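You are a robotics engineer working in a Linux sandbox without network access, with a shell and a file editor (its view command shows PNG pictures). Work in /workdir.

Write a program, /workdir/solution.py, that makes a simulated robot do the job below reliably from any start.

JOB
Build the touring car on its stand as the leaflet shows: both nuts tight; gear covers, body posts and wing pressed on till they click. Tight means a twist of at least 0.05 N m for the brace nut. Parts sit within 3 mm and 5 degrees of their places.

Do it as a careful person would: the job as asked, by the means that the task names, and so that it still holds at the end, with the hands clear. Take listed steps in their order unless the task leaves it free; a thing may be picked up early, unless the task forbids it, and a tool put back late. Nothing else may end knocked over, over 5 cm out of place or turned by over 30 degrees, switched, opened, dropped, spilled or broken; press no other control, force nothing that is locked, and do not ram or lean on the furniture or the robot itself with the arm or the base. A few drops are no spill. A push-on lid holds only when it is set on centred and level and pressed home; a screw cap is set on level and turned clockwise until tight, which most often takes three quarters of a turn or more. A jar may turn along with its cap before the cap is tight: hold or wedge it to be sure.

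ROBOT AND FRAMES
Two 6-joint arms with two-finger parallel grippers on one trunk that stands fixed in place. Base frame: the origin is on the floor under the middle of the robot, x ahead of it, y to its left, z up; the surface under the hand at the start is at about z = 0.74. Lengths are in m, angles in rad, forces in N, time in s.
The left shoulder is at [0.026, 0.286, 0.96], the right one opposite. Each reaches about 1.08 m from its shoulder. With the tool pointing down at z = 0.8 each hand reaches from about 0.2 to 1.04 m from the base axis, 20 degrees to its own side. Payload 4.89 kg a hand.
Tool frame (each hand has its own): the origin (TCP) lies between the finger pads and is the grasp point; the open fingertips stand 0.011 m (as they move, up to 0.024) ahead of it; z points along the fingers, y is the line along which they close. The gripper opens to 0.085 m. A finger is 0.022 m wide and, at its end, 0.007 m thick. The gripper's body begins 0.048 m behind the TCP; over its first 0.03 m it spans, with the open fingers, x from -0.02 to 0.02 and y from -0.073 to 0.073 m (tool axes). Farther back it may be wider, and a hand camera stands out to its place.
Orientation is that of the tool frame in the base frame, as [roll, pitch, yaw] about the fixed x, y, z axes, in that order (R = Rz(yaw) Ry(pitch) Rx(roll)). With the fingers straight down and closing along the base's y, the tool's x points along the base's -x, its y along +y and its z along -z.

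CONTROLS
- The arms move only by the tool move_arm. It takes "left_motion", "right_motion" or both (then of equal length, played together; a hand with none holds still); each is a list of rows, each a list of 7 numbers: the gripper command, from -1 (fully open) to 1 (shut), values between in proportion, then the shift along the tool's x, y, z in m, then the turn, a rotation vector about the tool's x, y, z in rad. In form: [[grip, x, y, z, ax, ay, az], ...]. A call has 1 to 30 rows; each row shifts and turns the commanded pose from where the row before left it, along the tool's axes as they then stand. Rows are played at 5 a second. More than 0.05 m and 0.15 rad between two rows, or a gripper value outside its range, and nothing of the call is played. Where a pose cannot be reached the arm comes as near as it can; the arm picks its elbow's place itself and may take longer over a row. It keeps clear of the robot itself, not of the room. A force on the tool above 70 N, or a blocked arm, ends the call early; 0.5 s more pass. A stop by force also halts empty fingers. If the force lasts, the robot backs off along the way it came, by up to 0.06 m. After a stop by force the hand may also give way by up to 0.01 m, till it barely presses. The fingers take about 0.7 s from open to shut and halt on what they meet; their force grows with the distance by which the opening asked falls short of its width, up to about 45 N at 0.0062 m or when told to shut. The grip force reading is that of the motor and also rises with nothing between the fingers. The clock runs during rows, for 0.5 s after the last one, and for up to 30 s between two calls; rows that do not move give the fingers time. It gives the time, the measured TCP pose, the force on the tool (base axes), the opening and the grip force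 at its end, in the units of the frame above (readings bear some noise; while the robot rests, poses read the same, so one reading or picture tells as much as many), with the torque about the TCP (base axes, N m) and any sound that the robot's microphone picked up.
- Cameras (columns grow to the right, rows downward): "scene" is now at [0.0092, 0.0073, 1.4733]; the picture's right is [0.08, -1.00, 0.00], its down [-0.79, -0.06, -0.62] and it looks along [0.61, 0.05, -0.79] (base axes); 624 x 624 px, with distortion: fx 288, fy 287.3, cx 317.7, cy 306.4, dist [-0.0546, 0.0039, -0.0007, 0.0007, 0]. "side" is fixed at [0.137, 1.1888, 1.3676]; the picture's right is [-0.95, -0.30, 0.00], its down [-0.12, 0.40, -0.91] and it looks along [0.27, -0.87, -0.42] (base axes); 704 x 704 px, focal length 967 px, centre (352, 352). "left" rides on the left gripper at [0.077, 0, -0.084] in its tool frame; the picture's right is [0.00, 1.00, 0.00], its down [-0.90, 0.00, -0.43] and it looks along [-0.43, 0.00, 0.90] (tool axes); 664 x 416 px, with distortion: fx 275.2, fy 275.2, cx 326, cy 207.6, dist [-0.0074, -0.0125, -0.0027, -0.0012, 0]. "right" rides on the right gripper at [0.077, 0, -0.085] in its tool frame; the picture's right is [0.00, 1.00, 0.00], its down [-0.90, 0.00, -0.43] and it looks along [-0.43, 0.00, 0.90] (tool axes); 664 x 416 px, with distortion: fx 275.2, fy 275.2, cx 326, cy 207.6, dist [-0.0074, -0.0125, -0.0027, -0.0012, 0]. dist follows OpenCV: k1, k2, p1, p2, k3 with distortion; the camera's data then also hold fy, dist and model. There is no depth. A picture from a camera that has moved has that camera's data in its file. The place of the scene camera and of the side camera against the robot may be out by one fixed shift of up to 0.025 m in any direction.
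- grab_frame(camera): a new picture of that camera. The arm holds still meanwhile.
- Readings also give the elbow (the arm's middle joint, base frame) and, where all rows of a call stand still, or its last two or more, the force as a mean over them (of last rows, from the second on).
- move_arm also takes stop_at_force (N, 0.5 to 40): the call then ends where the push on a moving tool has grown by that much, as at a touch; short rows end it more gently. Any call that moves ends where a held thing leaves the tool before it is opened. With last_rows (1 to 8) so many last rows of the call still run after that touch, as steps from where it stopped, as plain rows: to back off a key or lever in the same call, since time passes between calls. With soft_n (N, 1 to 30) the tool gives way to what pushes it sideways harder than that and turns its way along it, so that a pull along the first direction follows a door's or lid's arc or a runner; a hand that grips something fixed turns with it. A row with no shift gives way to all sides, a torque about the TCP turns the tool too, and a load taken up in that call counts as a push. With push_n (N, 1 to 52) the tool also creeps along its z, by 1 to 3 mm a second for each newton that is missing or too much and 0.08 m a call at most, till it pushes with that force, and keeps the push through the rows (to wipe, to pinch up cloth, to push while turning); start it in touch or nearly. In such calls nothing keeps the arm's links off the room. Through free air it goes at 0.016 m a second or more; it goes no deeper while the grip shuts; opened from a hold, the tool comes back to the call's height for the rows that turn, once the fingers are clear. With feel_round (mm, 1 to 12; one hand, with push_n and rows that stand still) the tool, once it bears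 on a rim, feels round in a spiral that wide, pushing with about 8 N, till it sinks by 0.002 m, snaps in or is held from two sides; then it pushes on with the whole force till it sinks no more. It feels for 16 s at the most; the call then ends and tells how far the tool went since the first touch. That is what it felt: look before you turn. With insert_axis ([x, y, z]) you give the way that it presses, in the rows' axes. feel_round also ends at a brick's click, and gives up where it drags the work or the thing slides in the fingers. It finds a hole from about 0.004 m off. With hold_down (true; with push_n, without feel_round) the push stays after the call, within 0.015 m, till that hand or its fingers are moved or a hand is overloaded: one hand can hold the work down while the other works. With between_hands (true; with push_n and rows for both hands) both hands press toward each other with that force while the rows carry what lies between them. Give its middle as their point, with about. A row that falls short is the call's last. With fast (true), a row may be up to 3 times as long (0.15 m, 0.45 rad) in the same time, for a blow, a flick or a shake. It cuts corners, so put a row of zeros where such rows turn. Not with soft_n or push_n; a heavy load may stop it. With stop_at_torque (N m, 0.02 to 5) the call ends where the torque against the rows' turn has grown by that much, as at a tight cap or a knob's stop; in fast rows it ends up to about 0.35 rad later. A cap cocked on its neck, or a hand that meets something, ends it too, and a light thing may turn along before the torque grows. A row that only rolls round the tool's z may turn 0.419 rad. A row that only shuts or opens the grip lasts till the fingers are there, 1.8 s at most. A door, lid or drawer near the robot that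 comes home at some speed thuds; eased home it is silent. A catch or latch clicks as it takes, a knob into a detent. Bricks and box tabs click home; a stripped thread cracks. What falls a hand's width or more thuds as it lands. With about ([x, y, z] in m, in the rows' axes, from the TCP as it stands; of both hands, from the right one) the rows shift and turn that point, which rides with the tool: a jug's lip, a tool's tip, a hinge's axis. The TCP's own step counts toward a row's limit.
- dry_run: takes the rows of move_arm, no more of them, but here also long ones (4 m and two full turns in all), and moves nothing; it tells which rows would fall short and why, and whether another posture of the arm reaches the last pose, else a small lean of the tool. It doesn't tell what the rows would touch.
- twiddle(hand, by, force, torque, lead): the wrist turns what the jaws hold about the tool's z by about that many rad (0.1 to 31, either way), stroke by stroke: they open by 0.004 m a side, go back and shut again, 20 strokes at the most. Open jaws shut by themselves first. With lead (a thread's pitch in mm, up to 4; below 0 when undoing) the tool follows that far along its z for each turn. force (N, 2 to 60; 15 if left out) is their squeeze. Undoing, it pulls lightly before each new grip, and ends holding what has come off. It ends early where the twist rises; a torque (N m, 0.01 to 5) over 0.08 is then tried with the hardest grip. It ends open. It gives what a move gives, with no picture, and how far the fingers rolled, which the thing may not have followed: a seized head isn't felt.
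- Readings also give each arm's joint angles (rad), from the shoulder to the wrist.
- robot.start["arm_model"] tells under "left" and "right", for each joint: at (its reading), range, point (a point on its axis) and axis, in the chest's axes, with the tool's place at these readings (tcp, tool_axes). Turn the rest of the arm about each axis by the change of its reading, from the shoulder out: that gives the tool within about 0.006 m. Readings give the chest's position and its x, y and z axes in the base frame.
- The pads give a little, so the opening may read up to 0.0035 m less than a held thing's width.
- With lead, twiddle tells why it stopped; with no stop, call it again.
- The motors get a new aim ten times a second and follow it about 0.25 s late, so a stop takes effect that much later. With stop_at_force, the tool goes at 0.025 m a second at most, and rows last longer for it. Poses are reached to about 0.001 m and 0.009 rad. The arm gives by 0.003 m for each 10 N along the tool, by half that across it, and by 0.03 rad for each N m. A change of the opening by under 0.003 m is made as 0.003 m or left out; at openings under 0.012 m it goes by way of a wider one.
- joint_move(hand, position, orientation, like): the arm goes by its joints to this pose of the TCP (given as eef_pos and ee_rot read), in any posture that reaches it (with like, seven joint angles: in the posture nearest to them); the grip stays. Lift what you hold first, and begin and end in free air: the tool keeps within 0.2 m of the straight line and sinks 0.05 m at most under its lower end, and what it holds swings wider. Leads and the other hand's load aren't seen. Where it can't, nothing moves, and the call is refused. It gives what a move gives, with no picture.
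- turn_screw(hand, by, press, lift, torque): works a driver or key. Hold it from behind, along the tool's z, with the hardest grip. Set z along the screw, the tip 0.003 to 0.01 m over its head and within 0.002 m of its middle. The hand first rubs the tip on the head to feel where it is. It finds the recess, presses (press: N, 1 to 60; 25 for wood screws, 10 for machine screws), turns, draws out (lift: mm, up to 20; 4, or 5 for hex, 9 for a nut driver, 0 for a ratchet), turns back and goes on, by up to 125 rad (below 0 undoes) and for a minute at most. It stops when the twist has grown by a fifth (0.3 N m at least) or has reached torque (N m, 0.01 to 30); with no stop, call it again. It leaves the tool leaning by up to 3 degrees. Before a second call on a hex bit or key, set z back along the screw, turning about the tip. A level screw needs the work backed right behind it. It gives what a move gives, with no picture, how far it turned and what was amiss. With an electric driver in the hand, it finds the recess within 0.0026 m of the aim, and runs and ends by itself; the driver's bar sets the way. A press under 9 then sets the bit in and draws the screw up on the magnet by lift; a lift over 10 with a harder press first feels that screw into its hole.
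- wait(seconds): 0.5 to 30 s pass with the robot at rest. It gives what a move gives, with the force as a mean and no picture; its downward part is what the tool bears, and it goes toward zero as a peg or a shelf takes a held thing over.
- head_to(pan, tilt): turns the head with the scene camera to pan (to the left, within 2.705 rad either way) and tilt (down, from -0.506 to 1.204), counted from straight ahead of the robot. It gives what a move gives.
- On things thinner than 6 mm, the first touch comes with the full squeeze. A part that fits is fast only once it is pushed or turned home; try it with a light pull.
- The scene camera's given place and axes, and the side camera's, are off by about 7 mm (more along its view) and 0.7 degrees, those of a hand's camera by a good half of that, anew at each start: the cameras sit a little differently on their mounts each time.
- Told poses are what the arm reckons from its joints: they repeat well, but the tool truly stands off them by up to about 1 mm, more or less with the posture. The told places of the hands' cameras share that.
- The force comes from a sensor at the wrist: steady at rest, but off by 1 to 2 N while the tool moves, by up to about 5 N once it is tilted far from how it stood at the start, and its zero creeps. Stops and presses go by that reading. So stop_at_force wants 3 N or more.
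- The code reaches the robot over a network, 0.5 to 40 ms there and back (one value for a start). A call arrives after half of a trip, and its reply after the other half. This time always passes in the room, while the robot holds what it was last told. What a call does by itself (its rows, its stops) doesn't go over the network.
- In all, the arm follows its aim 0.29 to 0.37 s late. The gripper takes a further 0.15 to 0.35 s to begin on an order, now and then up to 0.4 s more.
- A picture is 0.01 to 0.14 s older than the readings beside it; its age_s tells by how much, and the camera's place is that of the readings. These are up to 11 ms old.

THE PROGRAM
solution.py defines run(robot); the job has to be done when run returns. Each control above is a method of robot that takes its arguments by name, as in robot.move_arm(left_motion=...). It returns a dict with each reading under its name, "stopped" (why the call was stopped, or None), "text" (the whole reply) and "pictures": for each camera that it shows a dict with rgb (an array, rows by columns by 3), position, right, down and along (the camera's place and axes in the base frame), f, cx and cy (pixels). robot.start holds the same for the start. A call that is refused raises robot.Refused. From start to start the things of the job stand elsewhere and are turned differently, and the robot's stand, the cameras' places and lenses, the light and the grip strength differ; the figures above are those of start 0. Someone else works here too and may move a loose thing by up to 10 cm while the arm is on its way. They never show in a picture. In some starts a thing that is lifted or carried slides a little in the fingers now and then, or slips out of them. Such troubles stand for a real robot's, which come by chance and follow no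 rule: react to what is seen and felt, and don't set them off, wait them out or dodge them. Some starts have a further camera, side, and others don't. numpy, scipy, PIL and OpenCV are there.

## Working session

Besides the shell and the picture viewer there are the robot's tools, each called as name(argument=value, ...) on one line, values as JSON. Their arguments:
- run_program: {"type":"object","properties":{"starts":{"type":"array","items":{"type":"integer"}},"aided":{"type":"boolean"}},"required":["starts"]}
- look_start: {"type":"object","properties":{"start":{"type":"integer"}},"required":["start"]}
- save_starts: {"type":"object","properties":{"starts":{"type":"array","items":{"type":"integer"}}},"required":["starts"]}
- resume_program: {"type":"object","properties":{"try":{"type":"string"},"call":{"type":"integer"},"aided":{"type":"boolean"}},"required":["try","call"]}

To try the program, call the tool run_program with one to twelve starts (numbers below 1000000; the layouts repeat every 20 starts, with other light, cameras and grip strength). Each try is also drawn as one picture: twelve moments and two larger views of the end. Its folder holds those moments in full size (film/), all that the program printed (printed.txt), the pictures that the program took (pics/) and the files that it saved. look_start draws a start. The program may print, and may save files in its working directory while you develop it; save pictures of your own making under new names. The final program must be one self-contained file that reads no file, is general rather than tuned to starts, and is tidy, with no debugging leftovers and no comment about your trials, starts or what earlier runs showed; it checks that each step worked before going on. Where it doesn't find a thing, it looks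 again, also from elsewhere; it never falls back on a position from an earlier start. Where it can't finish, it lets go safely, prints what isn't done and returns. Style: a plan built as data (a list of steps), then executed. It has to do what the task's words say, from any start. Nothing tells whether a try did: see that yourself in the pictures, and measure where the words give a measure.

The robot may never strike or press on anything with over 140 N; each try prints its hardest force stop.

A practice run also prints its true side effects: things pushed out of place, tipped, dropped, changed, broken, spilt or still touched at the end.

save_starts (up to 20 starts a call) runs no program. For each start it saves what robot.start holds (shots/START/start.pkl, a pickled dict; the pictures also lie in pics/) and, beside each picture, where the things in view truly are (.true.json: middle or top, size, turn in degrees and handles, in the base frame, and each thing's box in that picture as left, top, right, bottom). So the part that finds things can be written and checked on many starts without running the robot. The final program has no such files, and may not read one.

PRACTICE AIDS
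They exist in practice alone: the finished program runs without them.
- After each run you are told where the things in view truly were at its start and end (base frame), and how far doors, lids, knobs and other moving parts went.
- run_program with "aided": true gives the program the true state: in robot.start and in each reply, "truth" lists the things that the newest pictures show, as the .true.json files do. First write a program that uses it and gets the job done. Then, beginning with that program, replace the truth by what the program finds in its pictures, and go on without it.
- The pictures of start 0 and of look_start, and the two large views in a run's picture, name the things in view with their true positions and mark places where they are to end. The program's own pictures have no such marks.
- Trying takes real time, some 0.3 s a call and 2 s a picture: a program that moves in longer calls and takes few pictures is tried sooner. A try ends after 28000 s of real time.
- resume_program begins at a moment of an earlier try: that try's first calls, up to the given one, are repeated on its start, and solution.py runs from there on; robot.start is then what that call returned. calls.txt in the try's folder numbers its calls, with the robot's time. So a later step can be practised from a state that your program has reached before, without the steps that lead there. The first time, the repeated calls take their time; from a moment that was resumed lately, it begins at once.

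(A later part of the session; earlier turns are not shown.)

```bash
cd /workdir && cat src/d_hand.py src/f_grasp.py
```

```text
# ---------------------------------------------------------------------------
# The arms
# ---------------------------------------------------------------------------

DOWN = np.diag([-1.0, 1.0, -1.0])
OPEN = 85.0


class Trouble(Exception):
    """A step did not go as planned; tool is the pose that the hand should be wary of from now on, if any."""

    def __init__(self, message, tool=None):
        super().__init__(message)
        self.tool = tool


class Lost(Trouble):
    """Trying the step again would not help."""


@dataclass(eq=False)
class Load:
    """A held part, the grasp that it was taken with, and its pose in the tool's frame then and now."""
    part: Part
    grasp: 'Grasp'
    taken: np.ndarray
    pose: np.ndarray


class Hand:
    """One arm with its gripper and camera. Rows add up on the commanded pose, which is kept in aim."""

    WRIST, ASIDE, LINK, REACH, ROLL = 242, 134, 100, 800, 2.98

    def __init__(self, robot, side):
        self.robot, self.side = robot, side
        self.sign = 1 if side == 'left' else -1
        start = robot.start
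        self.base = (np.array(start['chest position']) + start['arm_model'][side]['point'][0]) * 1000
        self.read(start)
        self.aim = self.pose
        self.asked, self.load = OPEN, None
        self.home = pose_of((420, self.sign * 600, 1080), DOWN)
        self.told_mount = inverse(self.pose) @ told_pose(start['pictures'][side])
        self.mount, self.calibrated = self.told_mount, False
        self.mat_colour = None

    def read(self, reply):
        value = lambda name: np.array(reply[f'{self.side}_{name}'])
        self.pose = pose_of(value('eef_pos') * 1000, Rotation.from_euler('xyz', value('ee_rot')).as_matrix())
        self.opening = float(value('opening')) * 1000
        self.force = value('mean force' if f'{self.side}_mean force' in reply else 'ft_force')
        self.text = reply.get('text', '')

    def joints(self, position, along):
        """The frame of the wrist's joints: x runs back along the last but one, y outward along the one before."""
        centre = position - self.WRIST * along
        x, y, _ = centre - self.base
        bearing = math.atan2(y, x) + self.sign * math.asin(min(1, self.ASIDE / math.hypot(x, y)))
        leftward = np.array([-math.sin(bearing), math.cos(bearing), 0])
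        back = unit(cross(leftward, along))
        return pose_of(centre, np.array([back, self.sign * leftward, self.sign * cross(back, leftward)]).T)

    def wrist(self, position, along):
        """The tool's axes with the last joint at zero."""
        back = self.joints(position, along)[:3, 0]
        return np.array([back, cross(along, back), along]).T

    def posture(self, pose):
        """How far the arm is stretched, the height of its wrist and the angle of its last joint."""
        position, along = pose[:3, 3], pose[:3, 2]
        frame = self.wrist(position, along)
        joint = position - self.WRIST * along + self.LINK * frame[:, 0]
        stretch = math.sqrt(max(0, np.sum(np.square(joint - self.base)) - self.ASIDE ** 2))
        return stretch, joint[2], heading(frame.T @ pose[:3, :3])

    def reaches(self, pose, floor):
        """Whether the arm gets to the pose, with its wrist well above the floor and not far on the other's side."""
        stretch, height, roll = self.posture(pose)
        return 200 < stretch < self.REACH and height > floor + 122 and abs(roll) < self.ROLL and self.sign * pose[1, 3] > -330

    def strain(self, pose):
        """A cost for poses near the limits of the arm or on the other's side."""
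        stretch, _, roll = self.posture(pose)
        return 0.03 * max(0, stretch - self.REACH + 50) + max(0, abs(roll) - 2.2) + 0.005 * max(0, 60 - self.sign * pose[1, 3])

    def drawn_in(self, pose):
        """The pose, brought toward the shoulder as far as is needed to reach it."""
        while self.posture(pose)[0] > self.REACH + 5:
            pose = shifted(pose, 5 * unit(self.base - pose[:3, 3]) * [1, 1, 0])
        return pose

    def line(self, start, goal, step=40):
        """Poses along a straight line; the last joint turns the way that stays within its range."""
        way, tilt = goal[:3, 3] - start[:3, 3], rotvec(swing(start[:3, 2], goal[:3, 2]))
        roll, length = self.posture(start)[2], np.linalg.norm(way)
        spin = self.posture(goal)[2] - roll
        count = max(1, math.ceil(max(length / step, (abs(spin) + np.linalg.norm(tilt)) / 0.13 + length / 60)))
        while True:
            poses = []
            for t in np.arange(1, count + 1) / count:
                position = start[:3, 3] + t * way
                poses.append(pose_of(position, self.wrist(position, turn(tilt, t) @ start[:3, 2]) @ turn(Z, roll + t * spin)))
            if max(np.linalg.norm(offset(a, b)[3:]) for a, b in itertools.pairwise([start] + poses)) < 0.145:
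                return poses
            count += count // 4 + 1

    def rows(self, poses):
        rows = []
        for pose in poses:
            step = offset(self.aim, pose)
            rows.append([1 - 2 * self.asked / OPEN, *(step[:3] / 1000).tolist(), *step[3:].tolist()])
            self.aim = pose
        return rows

    def move(self, poses, **options):
        """One call of the arm; notices when the load is lost."""
        before = self.aim
        try:
            reply = self.robot.move_arm(**{f'{self.side}_motion': self.rows(poses)}, **options)
        except self.robot.Refused as refusal:
            self.aim = before
            raise Trouble(f'the {self.side} arm refused: {refusal}', poses[-1])
        self.read(reply)
        if (reply['stopped'] and options.get('stop_at_force') != 3 and 'feel_round' not in options) or 'heard' in self.text: note('   ', self.side, heard(reply), self.force)  #dbg
        if reply['stopped']:
            self.aim = self.pose
        if self.load and (self.opening < self.asked + 1 or 'left the tool' in self.text):
            part, self.load = self.load.part, None
            part.last_seen = self.pose[:3, 3]
            raise Trouble(f'the {part.kind.name} slipped out of the fingers')
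        return reply

    def play(self, poses, **options):
        """Runs through the poses; tells whether the arm was stopped on the way."""
        for first in range(0, len(poses), 30):
            reply = self.move(poses[first:first + 30], **options)
            error = offset(self.aim, self.pose)
            if reply['stopped']:
                return True
            if np.linalg.norm(error[:3]) < 1.2:
                self.aim = nudged(self.aim, 0.2 * error)
        return False

    def follow(self, poses, tolerance=5):
        """Moves through free air and comes to rest at the last pose, making up for the error that rows gather."""
        goal = poses[-1]
        for tries_left in (2, 1, 0):
            if self.play(poses + [goal]):
                break
            miss = np.linalg.norm(self.pose[:3, 3] - goal[:3, 3])
            if miss > 6: note('    short by', self.pose[:3, 3] - goal[:3, 3], self.posture(goal))  #dbg
            if miss < (2 if tries_left else tolerance):
                return
            self.aim = self.pose if miss < 15 else self.aim
            poses = self.line(self.aim, goal) + [goal]
        self.aim = self.pose
        raise Trouble(f'the {self.side} arm did not get where it was sent')

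    def go(self, goal):
        self.follow(self.line(self.aim, goal))

    def creep(self, goal, force, step=5, still=0):
        """Moves slowly to the goal and rests for so many rows; tells whether the push grew by that force on the way."""
        return self.play(self.line(self.aim, goal, step) + [goal] * still, stop_at_force=force)

    def corrected(self, goal):
        """The aim that brings the tool nearest to the goal; the arm goes in steps of 1 mm and half a degree."""
        shift, spin = goal[:3, 3] - self.pose[:3, 3], rotvec(goal @ inverse(self.pose)) / (0.5 * DEG)
        return pose_of(self.aim[:3, 3] + np.rint(shift), turn(np.rint(spin), 0.5 * DEG) @ self.aim[:3, :3])

    def settle(self, goal):
        if np.abs(offset(self.aim, aim := self.corrected(goal))).max() > 1e-6:
            self.creep(aim, 8)

    def feel(self, reach, push):
        """Feels round for the hole while pushing down, then stops pushing."""
        before = self.pose  #dbg
        self.move([self.aim] * 5, feel_round=reach, push_n=push, insert_axis=(-self.aim[2, :3]).tolist())
        note('    feel', reach, push, self.pose[:3, 3] - before[:3, 3], self.force, [l.split(':')[-1][:50] for l in self.text.split('\n') if 'first touch' in l or 'stopped' in l])  #dbg
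        self.aim = self.pose

    def grip(self, opening):
        self.asked = min(max(opening, 0), OPEN)
        self.play([self.aim] * 3)

    def twiddle(self, by, torque):
        """Screws the held nut down; gives how far the fingers rolled and whether the twist rose to the torque."""
        reply = self.robot.twiddle(hand=self.side, by=by, force=15, torque=torque, lead=0.7)
        self.read(reply)
        self.aim, self.asked = self.pose, self.opening
        return abs(reply['fingers rolled']), 'torque' in (reply['stopped'] or '')

    def look(self):
        return View(self.robot.grab_frame(camera=self.side)['pictures'][self.side], self)

    def arm(self, pose):
        """The shapes behind the fingers with the tool at that pose."""
        return [(WRIST_SHAPE, pose), (JOINTS_SHAPE, self.joints(pose[:3, 3], pose[:3, 2]))]

    def held(self, pose):
        return [(self.load.part.kind.shape, pose @ self.load.pose)] if self.load else []

    def body(self, pose):
        return self.arm(pose) + [(gripper_shape(round(self.asked)), pose)] + self.held(pose)

    def view_pose(self, target, bearing, slant, distance):
        """The tool pose that has the target in the clear part of the picture, seen from the given distance
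        along a ray that is slanted from straight down toward the bearing."""
        ray = turn(Z, bearing) @ turn(Y, -slant) @ np.c_[Y, X, -Z]
        return pose_of(target - distance * ray[:, 2], ray @ turn(X, -15 * DEG)) @ inverse(self.mount)

    def leaned(self, pose, pivot):
        """The pose, then the same leaned ever farther about the pivot, the way that lengthens the reach."""
        axis = unit(np.cross(pivot - self.base, Z))
        return [pose_of(pivot, turn(axis, lean * DEG)) @ shifted(pose, -pivot) for lean in range(0, 45, 6)]
# ---------------------------------------------------------------------------
# Choosing how to take a part and where to bring it
# ---------------------------------------------------------------------------

# Where the pads can bear on each part: the axis they close along and the box between them.
PINCHES = dict(
    battery=[(1, (-36, 36), (-15, 15), (2, 19)), (0, (-36, 36), (-15, 15), (2, 19)), (2, (-36, 36), (-15, 15), (0, 19))],
    brace=[(1, (-18, 18), (-4, 4), (4, 12)), (1, (-50, 50), (-7, 7), (0, 4))],
    nut=[(1, (-1, 1), (-8, 8), (3, 13)), (2, (-3, 3), (-3, 3), (0, 13))],
    control=[(1, (-15, 15), (-13, 13), (0, 18)), (0, (-15, 15), (-13, 13), (0, 20)), (2, (-15, 15), (-13, 13), (0, 20))],
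    servo=[(1, (-7.5, 7.5), (-16, 16), (0, 27)), (0, (-7.5, 7.5), (-16, 16), (0, 27))],
    receiver=[(1, (-10, 10), (-13, 13), (2, 16)), (0, (-10, 10), (-13, 13), (2, 16)), (2, (-10, 10), (-13, 13), (0, 16))],
    motor=[(0, (-22, 32), (-5, 5), (-6, 6)), (1, (-22, 22), (-14, 14), (-1, 1))],
    axle=[(0, (-3, 3), ys, (-1, 1)) for ys in ((-58, -17), (17, 58))],
    shaft=[(1, (-70, 50), (-3, 3), (-1, 1))],
    cover=[(1, (-26, 26), (-20, 20), (0, 12.5)), (0, (-26, 26), (-20, 20), (0, 12.5))],
    deck=[(1, (-20, 20), (-5, 5), (3, 13)), (1, (-60, 60), (-11, 11), (0, 3))],
    post=[(1, (-1, 1), (-6.5, 6.5), (0, 19)), (2, (-2, 2), (-2, 2), (0, 32))],
    wing=[(0, (-9, 21), (-46, 46), (22, 31)), (1, (-5.6, 7), (-9.3, 9.3), (0, 19))],
    bumper=[(0, (-14, 11), (-32, 32), (0, 16)), (2, (-10, 11), (-30, 30), (0, 16))],
)
HALF_TURN = pose_of(rot=turn(Z, math.pi))
APPROACH = 26  # how far from a part the hand takes its last look
STEEPEST = 56 * DEG  # the tool's greatest lean


@dataclass(eq=False)
class Grasp:
    """A pose of the tool in a part's frame, the width between the pads, and a cost for its weaknesses."""
    tool: np.ndarray
    width: float
    cost: float


@dataclass(eq=False)
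class Move:
    """How a hand is to take a part that lies at the pose, and where it is to leave it: at the target, which is
    a resting place in the base frame if aside, else a seat in the car's frame."""
    hand: Hand
    pose: np.ndarray
    grasp: Grasp
    opening: float
    pull: np.ndarray
    target: np.ndarray
    release: float
    aside: bool


@functools.cache
def grasps_at(kind, pinch, along):
    """The grasps of one pinch in which the fingers point along the given direction of the part."""
    axis, *spans = pinch
    close, width = np.eye(3)[axis], np.ptp(spans[axis])
    frame = np.c_[cross(close, along), close, along]
    grid = [[np.mean(span)] if k == axis else np.linspace(*span, round(np.ptp(span) / 1.5) + 1) for k, span in enumerate(spans)]
    (us, middles, vs), mass = (np.array(list(itertools.product(*grid))) @ frame).T, kind.mass_point @ frame
    start = np.clip(mass[0], us.min(), us.max()) if np.ptp(us) > 12 else us.mean()
    found = []
    for centre in start + np.array([0, -2, 2, -4, 4, -8, 8, -14, 14, -22, 22, -30, 30, -38, 38]):
        under = np.abs(us - centre) < 10
        for depth in (2.5, 3.5, 5, 6, 7, 9, 12, 16) if under.any() and np.ptp(us[under]) > min(5.5, np.ptp(us) - 0.1) else ():
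            tip = vs[under].min() + depth
            held = under & (vs < tip - 0.9)
            u, v = us[held], vs[held]
            extent, bearing = math.hypot(u.max() - u.min(), v.max() - v.min()), u.mean()
            cost = (0.09 * max(0, 9 - depth) ** 2 + 0.02 * depth + 25 / (extent + 2)
                    + 0.05 * (bearing - centre) ** 2 + 0.08 * abs(bearing - mass[0]))
            found.append(Grasp(pose_of(frame @ [centre, middles[0], tip - tip_reach(width)], frame), width, cost))
    return found


def grasps(kind, up):
    """The grasps in which the tool doesn't lean too far while that direction of the part points up."""
    found = []
    for pinch in PINCHES[kind.name]:
        for angle in range(0, 360, 15):
            along = turn(np.eye(3)[pinch[0]], angle * DEG) @ (X if pinch[0] == 2 else -Z)
            if along @ up < -math.cos(STEEPEST):
                found += grasps_at(kind, pinch, tuple(along))
    return found


@functools.cache
def encloses(kind, grasp):
    """Whether the fingers get round the part without touching it elsewhere."""
    return gap(gripper_shape(round(grasp.width + 2)), grasp.tool, [(kind.shape, np.eye(4))], 0.5) > 0.2


def equivalents(kind, pose):
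    """The poses in which the part looks the same; one that is round about a level axis keeps its z up."""
    if kind.spin is None:
        return [pose, pose @ HALF_TURN][:1 + kind.twin]
    axis, top = pose[:3, :3] @ kind.spin, X if kind.spin[2] else Z
    up = unit(np.cross(np.cross(axis, Z + 0.03 * X * (abs(axis[2]) > 0.99)), axis))
    level = pose_of(pose[:3, 3], np.c_[axis, up, np.cross(axis, up)] @ np.c_[kind.spin, top, np.cross(kind.spin, top)].T)
    if kind.spin[2]:
        return [level @ pose_of(rot=turn(Z, angle * DEG)) for angle in range(0, 360, 30 if abs(axis[2]) > 0.7 else 180)]
    return [level, level @ HALF_TURN][:1 + kind.twin]


def backed(tool):
    return tool @ pose_of(-APPROACH * Z)


def lean(tool):
    return math.acos(np.clip(-tool[2, 2], -1, 1))


def finger_room(tools, width, things, margins):
    """The best opening for the fingers at these tool poses and a cost for its tightness. The first of the things
    is the room, whose surfaces they may come nearer to."""
    def clearance(opening, others, least):
        for tool in tools:
            least = gap(gripper_shape(round(opening)), tool, others, least, enough=0.8) if least > 0.8 else least
        return least

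    ground, play, opening = clearance(width, things[:1], 3), 0, width
    for margin in margins if ground > 0.8 and clearance(width, things[1:], 1) > 0.8 else ():
        if margin / 2 > play and width + margin <= OPEN and clearance(width + margin, things[:1], 1) > 0.8:
            clear = clearance(width + margin, things[1:], min(margin / 2, 4))
            play, opening = max((play, opening), (clear + 0.01 * margin, width + margin))
    return opening, 6 / play + 3 / ground - 2.45 if play > 0.9 else math.inf


def arm_room(hand, tools, bench, things):
    """Whether the arm reaches the tool poses, and higher up, with its wrist and camera clear."""
    return (all(hand.reaches(tool, bench.mat[2, 3]) for tool in tools + [shifted(tools[-1], 50 * Z)])
            and all(gap(*shape, things, 7) > 6 for tool in tools for shape in hand.arm(tool)))


def way_out(kind, pose, things):
    """The level pull, mostly none, after which the part can be lifted freely."""
    def tightest(ways):
        return min(gap(kind.shape, shifted(pose, way), things, 2, enough=-3) for way in ways)

    rises, now = np.outer((3, 6, 12, 24), Z), tightest([Z])
    if tightest(rises) > min(now, 1.2) - 0.8:
        return np.zeros(3)
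    for length in (4, 8, 12, 18, 26):
        pulls = [length * turn(Z, angle * DEG) @ X + Z for angle in range(0, 360, 30)]
        room, pull = max(((tightest(pull + rises), pull) for pull in pulls
                          if tightest([0.5 * pull, pull]) > min(now, 0.6) - 0.5), key=lambda pair: pair[0], default=(0, None))
        if room > 1.9:
            return pull
    return np.zeros(3)


def free_places(bench, kind, things):
    """Places on the mat between the two arms and away from the car, the roomiest first."""
    points = np.vstack([moved(at, shape.points[::3]) for shape, at in things[1:]])[:, :2]
    places = moved(bench.mat, [(x, y, 0) for x in range(-280, 281, 14) for y in range(-220, -69, 14)
                               if y < -100 - kind.shape.radius * (abs(x) < 200)])
    room = np.minimum(KDTree(points).query(places[:, :2])[0], kind.shape.radius + 45)
    return places[np.argsort(0.08 * np.abs(places[:, 1]) - room)[:50]]


def restings(bench, things, places, hand, kind, grasp, up):
    """A way to lay the part down at one of the places with that side up, as (cost, pose, opening to let go).
    Where the fingers would meet the mat first, it is let go from a little higher."""
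    fingers = moved(grasp.tool, gripper_shape(round(grasp.width)).corners)
    drop, release = max(0, (kind.shape.corners @ up).min() - (fingers @ up).min() + 1), min(OPEN, grasp.width + 10)
    for place, yaw in itertools.product(places, (0, 180, 90, 270, 45, 135, 225, 315)) if drop < 7 else ():
        target = kind.resting(up, heading(bench.car) + yaw * DEG, place + drop * Z)
        target = shifted(target, (place - moved(target, kind.shape.middle)) * [1, 1, 0])
        tools = [target @ grasp.tool, shifted(target @ grasp.tool, 20 * Z)]
        if (not bench.wariness(tools[0]) and arm_room(hand, tools, bench, things) and gap(kind.shape, target, things[1:], 8) > 7
                and gap(gripper_shape(round(release)), tools[0], things[1:], 5) > 4):
            return [(1.5 * drop, target, release)]
    return []


class Planner:
    """Finds the cheapest moves for a loose part."""

    def __init__(self, bench, hands, part):
        self.bench, self.hands, self.kind = bench, hands, part.kind
        self.things = bench.obstacles(but=part)
        self.pull = way_out(part.kind, part.pose, bench.things(but=part))
        poses = equivalents(part.kind, part.pose)
        self.options = [(grasp.cost + 5 * lean(pose @ grasp.tool) ** 2, pose, grasp)
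                        for pose in poses[:(len(poses) + 1) // 2] for grasp in grasps(part.kind, pose[2, :3])]

    def to_seat(self, seat, fussy):
        """The move that brings the part straight to its seat, if there is one; if fussy, only with a firm grasp."""
        steepest = 1 * DEG if seat.screwed else 16 * DEG if fussy else 46 * DEG
        options = [(cost + 9 * lean(grasp.tool) ** 2, pose, grasp, seat) for cost, pose, grasp in self.options
                   if lean(grasp.tool) < steepest and grasp.cost < (6 if fussy else 12)
                   and not (seat.screwed and abs(grasp.tool[0, 3]) > 0.1)]
        return self.cheapest(options, self.seatings, aside=False)

    def aside(self):
        """The move to a free place within reach of both hands, where the part lies upright or else on its side."""
        places = free_places(self.bench, self.kind, self.things)
        for ups in ([Z], [X, -X, Y, -Y]):
            ups = [up for up in ups if any(self.kind.apart(up, rest) < 15 * DEG for rest in self.kind.ups)]
            options = [(cost + 5 * angle_between(-up, grasp.tool[:3, 2]) ** 2, pose, grasp, up)
                       for cost, pose, grasp in self.options for up in ups
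                       if abs(up @ grasp.tool[:3, 1]) < 0.1 and up @ grasp.tool[:3, 2] < -math.cos(STEEPEST)]
            ends = lambda hand, grasp, up, _: restings(self.bench, self.things, places, hand, self.kind, grasp, up)
            if move := self.cheapest(options, ends, aside=True):
                return move
        return None

    def cheapest(self, options, ends, aside):
        best, bound = None, math.inf
        for cost, pose, grasp, end in sorted(options, key=lambda option: option[0]):
            if cost + 1 > bound:
                break
            tool = pose @ grasp.tool
            takers = [(hand, flip) for hand in self.hands for flip in (np.eye(4), HALF_TURN)
                      if hand.reaches(tool @ flip, self.bench.mat[2, 3])]
            if not takers or not encloses(self.kind, grasp):
                continue
            way = [tool, backed(tool), shifted(tool, self.pull + 10 * Z)]
            opening, tightness = finger_room(way, grasp.width, self.things, (12, 7, 4))
            for hand, flip in takers:
                if cost + tightness < bound and arm_room(hand, [at @ flip for at in way], self.bench, self.things):
                    held = Grasp(grasp.tool @ flip, grasp.width, grasp.cost)
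                    so_far = cost + tightness + hand.strain(tool @ flip) + self.bench.wariness(tool @ flip)
                    for more, target, release in ends(hand, held, end, bound - so_far):
                        if so_far + more < bound:
                            bound = so_far + more
                            best = Move(hand, pose, held, opening, self.pull, target, release, aside)
        return best

    def seatings(self, hand, grasp, seat, bound):
        """A way to seat the part with this grasp, as (cost, pose in the car's frame, opening to let go)."""
        found = []
        for target in seat.poses:
            tool = target @ grasp.tool
            if hand.reaches(self.bench.car @ tool, self.bench.mat[2, 3]):
                eye = (tool @ hand.mount)[:3, 3]
                outlook = 0.015 * math.hypot(eye[0] - 0.7 * target[0, 3], eye[1]) + 0.02 * max(0, 70 - eye[2] + tool[2, 3])
                found.append((outlook + hand.strain(self.bench.car @ tool) + self.bench.wariness(self.bench.car @ tool), target))
        for cost, target in sorted(found, key=lambda pair: pair[0]):
            tools = [self.bench.car @ shifted(target, way) @ grasp.tool for way in [np.zeros(3), *seat.way]]
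            if cost < bound:
                release, tightness = finger_room(tools, grasp.width, self.things, (8, 4))
                if cost + tightness < bound and arm_room(hand, tools, self.bench, self.things):
                    bound = cost + tightness
                    yield bound, target, release
```

```bash
cd /workdir && cat src/e_find.py src/g_scout.py
```

```text
# ---------------------------------------------------------------------------
# Finding parts by their colours
# ---------------------------------------------------------------------------

RING = np.ones((7, 7), np.uint8)
LIKELY, SURE = 0.46, 0.55


def covered(view, things, height):
    """The pixels taken by the fingers and by those solids of the things that stand higher than the height."""
    canvas = np.zeros(view.clear.shape, np.uint8)
    for shape, pose in things:
        corners = moved(pose, shape.corners)
        local = moved(inverse(view.pose), corners)
        pixels = view.project(local)
        for span in shape.spans:
            if corners[span, 2].max() > height and local[span, 2].min() > 5:
                fill(canvas, pixels[span], 1)
    return (cv2.dilate(canvas, np.ones((5, 5), np.uint8)) > 0) | ~view.clear


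class Likeness:
    """Scores poses of a shape near a place by painting it into views: the overlap of its colours with those
    seen (0 to 1), where the key colour counts most. Channel 0 of the maps holds any of its colours, channel 1
    the key colour and the last two the others."""

    def __init__(self, shape, key, views, things, place, grain=1.1):
        self.shape = shape
        colours = [key] + sorted({s.colour for s in shape.solids} - {key})
        self.paints = [(255, *(255 * (c == s.colour) for c in colours)) for s in shape.solids]
        self.views = []
        for view in views:
            maps = np.dstack([view.colour(c) for c in (colours * 4)[:4]])[..., [3, 0, 1, 2]].copy()
            maps[..., 0] = maps.max(axis=2) * ~covered(view, things, -math.inf)
            maps[covered(view, things, place[2])] = (0, 90, 90, 90)
            detail = view.focal[0] / np.linalg.norm(view.pose[:3, 3] - place)
            scale = min(1, 1 / (detail * grain))
            maps = cv2.resize(maps, None, fx=scale, fy=scale, interpolation=cv2.INTER_AREA)
            self.views.append((view, inverse(view.pose), maps, scale, (detail * scale) ** -2))

    def __call__(self, pose, count=None):
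        matched, total = np.zeros(2), np.full(2, 1e-9)
        for view, to_camera, maps, scale, weight in self.views[:count]:
            local = to_camera @ pose
            pixels = (view.project(moved(local, self.shape.corners)) + 0.5) * scale - 0.5
            left, top, width, height = cv2.boundingRect(pixels.astype(np.float32)) + np.array([-3, -3, 6, 6])
            if max(width, height) > 1000:
                return 0
            pixels = ((pixels - (left, top)) * 16).astype(np.int32)
            canvas = np.zeros((height, width, 4), np.uint8)
            for k in np.argsort(-np.square(moved(local, self.shape.centres)).sum(axis=1)):
                cv2.fillConvexPoly(canvas, cv2.convexHull(pixels[self.shape.spans[k]]), self.paints[k], cv2.LINE_8, 4)
            area = np.array(cv2.sumElems(canvas)[:2])
            seen = maps[max(0, top):max(0, top + height), max(0, left):max(0, left + width)]
            canvas = canvas[max(0, -top):, max(0, -left):][:seen.shape[0], :seen.shape[1]]
            sums, inside, spilt = np.zeros(4), 0, 0
            if seen.size:
                sums, inside = np.array(cv2.sumElems(seen & canvas)), cv2.sumElems(canvas)[:2]
                spilt = cv2.sumElems(seen & seen[..., :1] & cv2.dilate(canvas, RING) & ~canvas)[:2]
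            matched += weight * ([sums[1:].sum(), sums[1]] + 0.35 * (area - inside))
            total += weight * (area + spilt)
        return (matched / total).mean()

    def slide(self, pose, eye, rises):
        """The best of the poses that lie higher by these rises on the ray to the eye."""
        ray = eye - moved(pose, self.shape.middle)
        return max((shifted(pose, rise * ray / ray[2]) for rise in rises), key=self)

    def climb(self, pose, steps, freedoms, axes=None):
        """The best pose nearby, as (score, pose). Freedoms 0 to 2 are shifts along the axes (level ones unless
        given) and 3 to 5 turns about them."""
        if axes is None:
            long = pose[:3, np.argmax((self.shape.high - self.shape.low) * np.hypot(pose[0, :3], pose[1, :3]))]
            axes = turn(Z, math.atan2(long[1], long[0]))
        frame = pose_of(moved(pose, self.shape.middle), axes)
        riding = inverse(frame) @ pose
        squares = np.square(np.ptp(moved(riding, self.shape.corners), axis=0))
        moves = np.diag(1 / np.r_[1, 1, 1, np.sqrt(squares.sum() - squares) / 3 + 4])
        best = self(pose)
        for step in steps:
            for _ in range(6):
                before = best
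                for freedom in freedoms:
                    for _ in range(2):
                        trial = nudged(frame, step * moves[freedom])
                        if (score := self(trial @ riding)) > best:
                            frame, best = trial, score
                            break
                        moves[freedom] *= -1
                if best < before + 0.004:
                    break
        return best, frame @ riding


def blobs(kind, view, things, height):
    """Places at that height where the view shows a patch of the part's key colour, of about its size."""
    mask = (view.colour(kind.key) > 110) & ~covered(view, things, height - 5)
    mask = cv2.morphologyEx(mask.astype(np.uint8), cv2.MORPH_OPEN, np.ones((3, 3), np.uint8))
    _, _, stats, centres = cv2.connectedComponentsWithStats(mask)
    found = []
    for count, centre in zip(stats[1:, cv2.CC_STAT_AREA], centres[1:]):
        if count > 12:
            place = view.ground_point(centre, height)
            ray = moved(inverse(view.pose), place)
            share = count * ray[2] ** 3 / np.linalg.norm(ray) / view.focal.prod() / kind.key_area
            if 0.15 < share < 3.5:
                found.append((abs(math.log(share)), place, view, centre))
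    return found


def best_views(views, place, things, count):
    """Up to so many views that show the place well, from different sides."""
    rays = {}
    for view in views:
        eye = view.pose[:3, 3]
        around = place + 9 * np.vstack([np.eye(3), -np.eye(3)[:2]])
        seen = view.shows(view.pixels(around))
        for shape, pose in things:
            seen &= ~shape.hides(moved(inverse(pose), eye), moved(inverse(pose), around), slack=12)
        if seen.sum() > 1:
            rays[view] = (place - eye, seen.mean())
    chosen = []

    def worth(view):
        ray, seen = rays[view]
        novel = min([angle_between(ray, rays[other][0]) for other in chosen] + [0.5])
        return seen ** 2 * (0.2 + novel) / np.linalg.norm(ray) ** 2

    while len(chosen) < min(count, len(rays)):
        chosen.append(max((view for view in rays if view not in chosen), key=worth))
    return chosen


def resting_guesses(kind, view, pixel, level):
    """All the ways in which the part can lie at that level with its key colour at the pixel."""
    guesses = []
    for up in kind.ups:
        x, y, _ = view.ground_point(pixel, level + (kind.key_point - kind.shape.corners).dot(up).max())
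        round_top = kind.spin is not None and abs(kind.spin @ up) > 0.99
        yaws = np.arange(0, 1 if round_top else 180 if kind.twin and abs(up[2]) > 0.99 else 360, 15) * DEG
        guesses += [kind.resting(up, yaw, [x, y, level]) for yaw in yaws]
    return guesses


def hole_evidence(shape, pose, views):
    """Whether the views show a dark spot wherever a small hole of the shape faces them (-1 to 1)."""
    evidence, ring = [], np.array([(math.cos(k), math.sin(k), 0) for k in range(6)])
    for view, (centre, normal, diameter) in itertools.product(views, shape.marks):
        eye, centre = moved(inverse(pose), view.pose[:3, 3]), np.array([centre], float)
        if diameter < 9 and unit(eye - centre[0]) @ normal > 0.25 and not shape.hides(eye, centre)[0]:
            pixels = view.pixels(moved(pose, centre + np.vstack([0.2 * ring, 0.85 * ring]) @ swing(Z, normal).T * diameter))
            if view.shows(pixels).all():
                column, row = np.rint(pixels).astype(int).T
                inner, outer = np.log(view.rgb[row, column] + 10.0).mean(axis=1).reshape(2, -1)
                evidence.append(2 * ramp(np.sort(outer)[1] - inner.min(), 0.35, 0.4) - 1)
    return sum(evidence) / max(len(evidence), len(views))


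def recognise(kind, views, bench, things, guesses, eye, rises=range(-12, 17, 4)):
    """The guess that matches best once it is refined, as (score, pose); the guesses look right from the eye but
    may be off in height. The part is taken to lie in one of its resting ways, upright above all, unless
    another pose matches clearly better."""
    likeness = Likeness(kind.shape, kind.key, views, things, moved(guesses[0], kind.shape.middle))
    ranked = sorted(((likeness(pose, 2), pose) for pose in guesses), key=lambda pair: -pair[0])
    lifted, first = max(((likeness.slide(pose, eye, rises), pose) for _, pose in ranked[:6]), key=lambda pair: likeness(pair[0]))
    if abs((way := lifted[:3, 3] - first[:3, 3])[2]) > 5:
        ranked += [(likeness(pose, 2), pose) for pose in (shifted(guess, way) for guess in guesses)]
        ranked.sort(key=lambda pair: -pair[0])
    starts = []
    for score, pose in ranked:
        kin = [other for other in starts if kind.apart(pose[2, :3], other[2, :3]) < 5 * DEG]
        if (score > max(0.15, (0.7 if kin else 0.55) * ranked[0][0]) and len(kin) < 2 + 2 * (len(starts) < 6)
                and all(misfit(kind, pose, other)[1] > 40 * DEG or abs(pose[2, 3] - other[2, 3]) > 5 for other in kin)):
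            starts.append(pose)
    flat = sorted((likeness.climb(pose, (3, 1.5), (0, 1, 5)) for pose in starts), key=lambda pair: -pair[0])
    flat = [pose for rank, (score, pose) in enumerate(flat) if score > max(0.25, flat[0][0] - 0.16)
            and (rank < 3 or all(kind.apart(pose[2, :3], other[2, :3]) > 5 * DEG for _, other in flat[:rank]))]
    chosen = flat[:2] + [pose for pose in flat[2:] if pose[2, 2] > 0.99][:1]
    raised = [likeness.climb(likeness.slide(pose, eye, (0, -3, 3, -6, 6)), (1.5,), (2, 0, 1, 5))[1] for pose in chosen]
    tilted = [likeness.climb(pose, (3, 1.5), (3, 4, 2, 0, 1, 5))[1] for pose in raised]
    swept = []
    if flat and kind.shape.radius < 20:
        centred = [shifted(pose, (moved(flat[0], kind.key_point) - moved(pose, kind.key_point)) * [1, 1, 0]) for pose in guesses]
        swept = sweep(kind.shape, centred, grid((2.1, 0.7), (2.1, 0.7), (2, 1)), views, things, 4)
    fits = [fit(kind.shape, pose, views, (3, 3, 3, tilt, tilt, 0.15), things)
            for poses, tilt in ((flat + raised + swept, 1e-4), (raised + tilted, 0.15)) for pose in poses]
    results, edges = [(0, guesses[0])], max([len(agreement) for _, agreement in fits], default=1)
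    for pose, agreement in fits:
        up, support = pose[2, :3], gap(kind.shape, pose, [(ROOM, bench.mat)] + things, 4, enough=-5)
        score = 0.5 * (likeness(pose) + 0.3 + (agreement - 0.3).sum() / edges) - 0.02 * max(0, abs(support) - 1.5)
        score += 0.025 + 0.02 * any(kind.apart(up, rest) < 0.3 * DEG for rest in kind.ups) + (0.05 if kind.plain else 0.012) * (up[2] - 1)
        results.append((score + 0.04 * hole_evidence(kind.shape, pose, views), pose))
    return max(results, key=lambda pair: pair[0])


def alike(kind, pose, other):
    """The pose, turned within the part's symmetry to come nearest to the other."""
    options = [pose, pose @ pose_of(rot=turn(Z, math.pi))][:1 + kind.twin]
    if kind.spin is not None:
        options = [pose_of(p[:3, 3], swing(other[:3, :3] @ kind.spin, p[:3, :3] @ kind.spin) @ other[:3, :3]) for p in options]
    return max(options, key=lambda p: np.sum(p[:3, :3] * other[:3, :3]))


def misfit(kind, pose, other):
    """How far apart two poses of a part are: the distance of its middles and the angle."""
    pose = alike(kind, pose, other)
    return (np.linalg.norm(moved(pose, kind.shape.middle) - moved(other, kind.shape.middle)),
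            np.linalg.norm(rotvec(inverse(other) @ pose)))


def search(kind, views, bench, things, count=1, raised=0, expected=None):
    """The likeliest poses of a part among the things as (score, pose), best first. raised is how far over
    the mat it is thought to lie; an expected pose is tried first."""
    height = bench.mat[2, 3] + raised + kind.key_point[2] - kind.shape.low[2]
    seeds = [seed for view in views for seed in blobs(kind, view, things, height) if bench.holds(seed[1])]
    tried, results = [], []
    if expected is not None:
        key, lowest = moved(expected, kind.key_point), moved(expected, kind.shape.corners)[:, 2].min()
        level = lowest if lowest > bench.level(key) + 12 else bench.level(key)
        guesses = [expected] + resting_guesses(kind, views[0], views[0].pixels(key[None])[0], level)
        results.append(recognise(kind, views, bench, things, guesses, views[0].pose[:3, 3]))
    for _, place, view, pixel in sorted(seeds, key=lambda s: s[0] + np.linalg.norm(s[1] - s[2].pose[:3, 3]) / 150):
        if len(tried) > count + 7 or sum(score > SURE for score, _ in results) >= count:
            break
        explained = any(score > LIKELY and kind.shape.nearest(moved(inverse(pose), place[None]), 12) < 12
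                        for score, pose in results)
        if not explained and all(np.linalg.norm(place - other) > 12 for other in tried):
            tried.append(place)
            if chosen := best_views(views, place, things, 3):
                guesses = resting_guesses(kind, view, pixel, bench.level(place) + raised)
                results.append(recognise(kind, chosen, bench, things, guesses, view.pose[:3, 3]))
    distinct = []
    for score, pose in sorted(results, key=lambda pair: -pair[0]):
        if all(misfit(kind, pose, other)[0] > 10 for _, other in distinct):
            distinct.append((score, pose))
    return distinct


# ---------------------------------------------------------------------------
# The chassis, and the true places of the cameras
# ---------------------------------------------------------------------------

def spot_chassis(view, height):
    """The rough pose of the chassis, whose red studs stand out, and how well its edges agree (0 to 1)."""
    mask = (view.colour('red') > 110) & view.clear
    _, _, stats, centres = cv2.connectedComponentsWithStats(mask.astype(np.uint8))
    largest = np.argsort(-stats[1:, cv2.CC_STAT_AREA])[:14] + 1
    places = [view.ground_point(centres[k], height + 36) for k in largest]
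    if not places:
        return None, 0
    likeness = Likeness(CHASSIS, 'red', [view], [], places[0], grain=3)
    guesses = [pose_of(place - 36 * Z, turn(Z, yaw * DEG)) @ pose_of((-x, -y, 0))
               for place in places for yaw in range(-160, -19, 10) for x, y in ((-32, -35), (60, -35))]
    guesses = [pose for pose in guesses if view.shows(view.pixels(moved(pose, CHASSIS.centres))).mean() > 0.6]
    climbs = [likeness.climb(pose, (8, 4, 2), (0, 1, 5))[1] for pose in sorted(guesses, key=likeness)[-8:]]
    fits = [fit(CHASSIS, pose, [view], (5, 5, 1, 0.002, 0.002, 0.05), reaches=(6, 4, 3, 2, 1.5)) for pose in climbs]
    return max(((pose, agreement.mean()) for pose, agreement in fits), key=lambda pair: pair[1], default=(None, 0))


def calibrate(hand, views, car):
    """Corrects the place of the hand's camera so that its views agree about the chassis.
    Gives the chassis' pose and how far the views still disagree (1 is usual)."""
    def errors(steps):
        mount, pose = nudged(hand.told_mount, steps[:6]), nudged(car, steps[6:])
        apart = [offset(local, inverse(view.tool @ mount) @ pose) / np.repeat((0.4, 0.002), 3) for view, local in zip(views, seen)]
        return np.concatenate(apart + [steps / np.repeat((5, 0.01, 15, 0.03), 3)])

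    steps = np.zeros(12)
    for reaches in ((8, 6, 4, 3, 2), (5, 3, 2, 1.5), (3, 2, 1.5, 1.5)):
        pose, seen = nudged(car, steps[6:]), []
        for view in views:
            starts = [pose]
            if not steps.any():
                likeness = Likeness(CHASSIS, 'red', [view], [], pose[:3, 3] + 30 * Z)
                starts.append(likeness.climb(pose, (6, 3, 1.5), (0, 1, 2, 5))[1])
            fits = [fit(CHASSIS, start, [view], (5, 5, 5, 0.02, 0.02, 0.02), reaches=reaches) for start in starts]
            seen.append(inverse(view.pose) @ max(fits, key=lambda pair: pair[1].mean())[0])
        result = least_squares(errors, steps, loss='soft_l1', x_scale=np.repeat((1, 0.005, 1, 0.005), 3))
        steps, hand.mount = result.x, nudged(hand.told_mount, result.x[:6])
    return nudged(car, steps[6:]), math.sqrt(np.mean(result.fun[:-12] ** 2))


def mat_colour(views, mat):
    """The colour of the mat in these views, which all other colours are judged against."""
    spots = moved(mat, grid((340, 8), (160, 8), (0, 1)) - 76 * Y)
    samples = []
    for view in views:
        pixels = view.pixels(spots)
        column, row = np.rint(pixels[view.shows(pixels)]).astype(int).T
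        samples.append(view.rgb[row, column])
    samples = np.vstack(samples).astype(np.float32)
    bright = samples[samples[:, 1] > np.percentile(samples[:, 1], 40)]
    return np.median(bright / bright[:, 1:2], axis=0) * np.float32(np.percentile(bright[:, 1], 30))
# ---------------------------------------------------------------------------
# Getting about the bench and looking at it
# ---------------------------------------------------------------------------

MAT_HEIGHT = 748
LOOKOUTS = [(730, 0, 0), (680, 100, -25), (680, -100, 25), (800, 0, 20), (600, 0, -20)]  # x, y, bearing
CALIBRATION_VIEWS = [(0, -10, 40), (0, 40, 40), (-90, 38, 0), (-90, -5, 0), (90, -5, 0), (90, 38, 0)]  # bearing, slant, y
SURVEY_SPOTS = [(30, 110), (-90, 110), (-210, 110), (-210, 320), (-90, 320), (30, 320)]  # from the chassis


def lowest(things):
    return min(moved(pose, shape.corners)[:, 2].min() for shape, pose in things)


def highest(things):
    return max(moved(pose, shape.corners)[:, 2].max() for shape, pose in things)


class Scout:
    """Moves the hands over the bench, one at a time, and keeps track of what lies there."""

    def __init__(self, robot):
        self.hands = [Hand(robot, side) for side in ('left', 'right')]
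        self.bench = None

    def clearance(self, hand, poses, limit):
        things = self.bench.obstacles()
        return min(gap(shape, at, things, limit) for pose in poses for shape, at in hand.body(pose))

    def overhead(self, hand, pose):
        """The pose, drawn back by the freest way till hand and load are higher than everything on the mat."""
        rise = highest(self.bench.things()) + 12 - lowest(hand.body(pose))
        if rise < 2:
            return pose
        ways = [Z] if lean(pose) < 5 * DEG else [Z, (Z + pose[:3, 2] / pose[2, 2]) / 2, pose[:3, 2] / pose[2, 2]]
        if len(ways) > 1:
            rises = np.arange(6, rise, 12).tolist() + [rise]
            ways.sort(key=lambda way: -self.clearance(hand, [shifted(pose, up * way) for up in rises], 3))
        return shifted(pose, rise * ways[0])

    def rise(self, hand):
        if (top := self.overhead(hand, hand.aim)) is not hand.aim:
            hand.follow(hand.line(hand.aim, top), tolerance=30)

    def cross_over(self, hand, goal):
        """Moves a raised hand to the goal, by a detour toward the robot if the room is in the way."""
        for back, up in sorted(itertools.product((0, 70, 140, 210), (0, 25, 50)), key=sum):
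            turns = [hand.drawn_in(shifted(end, (-back, 0, up))) for end in (hand.aim, goal)]
            stops = [hand.aim, *turns, goal] if back + up else [hand.aim, goal]
            poses = [pose for a, b in itertools.pairwise(stops) for pose in hand.line(a, b)]
            if self.clearance(hand, poses[1:-1] or poses, 6) > min(5, self.clearance(hand, [hand.aim, goal], 6) - 0.5):
                return hand.follow(poses, tolerance=5)
        raise Trouble(f'the {hand.side} hand has no free way')

    def park(self, hand):
        if np.linalg.norm(hand.aim[:3, 3] - hand.home[:3, 3]) > 20:
            self.rise(hand)
            self.cross_over(hand, hand.home)

    def travel(self, hand, goal, opening=None, alone=True):
        """Brings the hand up, across and down to the goal; if alone, the other hand gets out of the way first."""
        for other in self.hands if alone else ():
            if other is not hand:
                self.park(other)
        self.rise(hand)
        if opening is not None and abs(opening - hand.asked) > 1:
            hand.grip(opening)
        top = self.overhead(hand, goal)
        self.cross_over(hand, hand.drawn_in(top))
        if np.linalg.norm(hand.aim[:3, 3] - goal[:3, 3]) > 1 and hand.creep(goal, 8, still=1):
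            raise Trouble(f'the {hand.side} hand met something on its way down', goal)

    def outlook(self, hand, target, bearing, slant, distance):
        """A pose for a view of the target that the arm reaches with room to spare, or None."""
        for pose in hand.leaned(hand.view_pose(target, bearing * DEG, slant * DEG, distance), target):
            if hand.reaches(pose, self.bench.mat[2, 3]):
                body = hand.arm(pose) + [(gripper_shape(round(OPEN)), pose)]
                free = all(gap(*shape, self.bench.obstacles(), 16) > 15 for shape in body)
                return pose if free and not self.bench.wariness(pose) else None
        return None

    def look_from(self, hand, poses):
        views = []
        for pose in poses:
            if pose is not None:
                self.travel(hand, pose, OPEN)
                views.append(hand.look())
        return views

    def measure_up(self, hand):
        """Calibrates the hand's camera on the chassis; tells whether the chassis truly is there."""
        centre = self.bench.car[:3, 3]
        views = self.look_from(hand, [self.outlook(hand, centre + (0, hand.sign * y, 25), bearing, slant, 200)
                                      for bearing, slant, y in CALIBRATION_VIEWS])
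        if len(views) < 3:
            return False
        hand.mat_colour = mat_colour(views, self.bench.mat)
        car, disagreement = calibrate(hand, views, self.bench.car)
        agreement = fit(CHASSIS, car, views, (1, 1, 1, 0.01, 0.01, 0.01))[1].mean()
        note('calibrated', hand.side, car[:3, 3], offset(hand.told_mount, hand.mount)[:3], disagreement, agreement)  #dbg
        keep('cal', views, [(CHASSIS, car)])  #dbg
        if disagreement > 2.5 or agreement < 0.3:
            return False
        self.bench, hand.calibrated = Bench(car), True
        return True

    def find_chassis(self):
        left, right = self.hands
        right.go(right.home)
        for x, y, bearing in LOOKOUTS:
            pose = left.view_pose(np.array([x, y, MAT_HEIGHT]), bearing * DEG, 25 * DEG, 450)
            self.travel(left, pose) if self.bench else left.go(pose)
            view = left.look()
            left.mat_colour = mat_colour([view], pose_of((x, y, MAT_HEIGHT), turn(Z, -90 * DEG)))
            car, agreement = spot_chassis(view, MAT_HEIGHT)
            note('chassis', agreement, car is not None and car[:3, 3], car is not None and heading(car) / DEG)  #dbg
            if agreement > 0.34:
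                self.bench = Bench(car)
                if all(self.measure_up(hand) for hand in self.hands):
                    return
        raise Trouble('the chassis is not to be found')

    def survey(self, bearing, slant):
        """Pictures of the whole bench."""
        views = []
        for hand in sorted(self.hands, key=lambda hand: hand.aim is hand.home or hand.sign * hand.aim[1, 3] > 550):
            targets = [self.bench.mat[:3, 3] + (x, hand.sign * y, 0) for x, y in SURVEY_SPOTS]
            views += self.look_from(hand, [self.outlook(hand, target, hand.sign * bearing, slant, 265) for target in targets])
        return views

    def review(self, views, first=None, levels=(0,)):
        """Forgets loose parts that the views don't show where they were, and looks for all that are missing."""
        bench = self.bench
        for part in bench.parts:
            if part.pose is not None and not part.fitted:
                place, things = moved(part.pose, part.kind.shape.middle), bench.things(but=part)
                chosen = best_views(views, place, things, 2)
                if len(chosen) > 1 and Likeness(part.kind.shape, part.kind.key, chosen, things, place)(part.pose) < 0.2:
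                    note('  forget', part.kind.name)  #dbg
                    part.pose, part.last_seen = None, place
        for raised, kind in itertools.product(levels, KINDS.values()):
            missing = sorted((p for p in bench.parts if p.kind is kind and p.pose is None), key=lambda p: p is not first)
            if missing and (not raised or first in missing):
                for part, (score, pose) in zip(missing, search(kind, views, bench, bench.things(), len(missing), raised)):
                    note('  found', kind.name, score, where(bench, kind, pose), raised)  #dbg
                    if score > LIKELY:
                        part.pose = pose
        keep('review', views, bench.things())  #dbg

    def take_stock(self):
        """Finds the chassis, then the parts."""
        self.find_chassis()
        bench, views = self.bench, self.survey(0, 10)
        bench.mat = fit(FIXTURES, bench.mat, views, (2, 2, 0.5, 1e-4, 1e-4, 0.01), [(CHASSIS, bench.car)])[0]
        self.review(views)

    def hunt(self, part):
        """Finds a missing part: round the place where it was last, else anywhere on the bench."""
        if part.last_seen is not None:
            target = np.r_[part.last_seen[:2], self.bench.mat[2, 3]]
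            hand = self.hands[int(target[1] < 0)]
            poses = [self.outlook(hand, target, *way, 270) for way in ((-70, 35), (0, 0), (70, 35), (0, 35))]
            self.review(self.look_from(hand, poses), part, (0, 24, 44, 62))
        for bearing, slant in ((0, 10), (60, 32), (-60, 32)):
            if part.pose is None:
                self.review(self.survey(bearing, slant), part, (0, 24, 44, 62))
        if part.pose is None:
            raise Lost(f'the {part.kind.name} is not to be found')

    def close_views(self, shape, pose, things, hand=None):
        """Two near pictures that show the shape well from different sides."""
        target, points = moved(pose, shape.middle), moved(pose, shape.points[::len(shape.points) // 40 + 1])
        long = pose[:3, np.argmax(shape.high - shape.low)]
        hand, options = hand or self.hands[int(target[1] < 0)], []
        near = [(other, inverse(at)) for other, at in things
                if np.linalg.norm(moved(at, other.middle) - target) < other.radius + shape.radius + 100]
        for bearing, slant in itertools.product(range(-180, 180, 30), (-18, 10, 38)):
            if (tool := self.outlook(hand, target, bearing, slant, max(175, 1.5 * shape.radius))) is not None:
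                eye = (tool @ hand.mount)[:3, 3]
                hidden = sum(other.hides(moved(to, eye), moved(to, points)) for other, to in near) > 0
                ray = unit(target - eye)
                worth = 1 - np.mean(hidden) - 0.25 * abs(long @ ray) * (shape.radius > 60)
                options.append((tool, worth, ray - 0.6 * long * (long @ ray), hand.posture(tool)[2]))
        now = hand.posture(hand.aim)[2]
        pair = max(itertools.permutations(options, 2), default=options, key=lambda two: (
            two[0][1] * two[1][1] * min(np.linalg.norm(two[0][2] - two[1][2]), 0.7)
            + 0.02 * two[0][1] - 0.012 * (abs(two[0][3] - now) + abs(two[1][3] - two[0][3]) + abs(two[1][3]))))
        return self.look_from(hand, [option[0] for option in pair])

    def locate(self, part):
        """Measures the pose of a loose part from near by."""
        kind = part.kind
        for _ in range(4):
            if part.pose is None:
                self.hunt(part)
            things, expected = self.bench.things(but=part), part.pose
            views = self.close_views(kind.shape, expected, things)
            score, part.pose = search(kind, views, self.bench, things, expected=expected)[0] if views else (0, expected)
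            note('  located', kind.name, score, where(self.bench, kind, part.pose), misfit(kind, part.pose, expected))  #dbg
            keep('locate ' + kind.name, views, [(kind.shape, part.pose), (kind.shape, expected)])  #dbg
            if score < LIKELY:
                part.pose, part.last_seen = None, expected[:3, 3]
            elif misfit(kind, part.pose, expected)[0] < 15:
                return
        raise Trouble(f'the {kind.name} is not to be made out')
```

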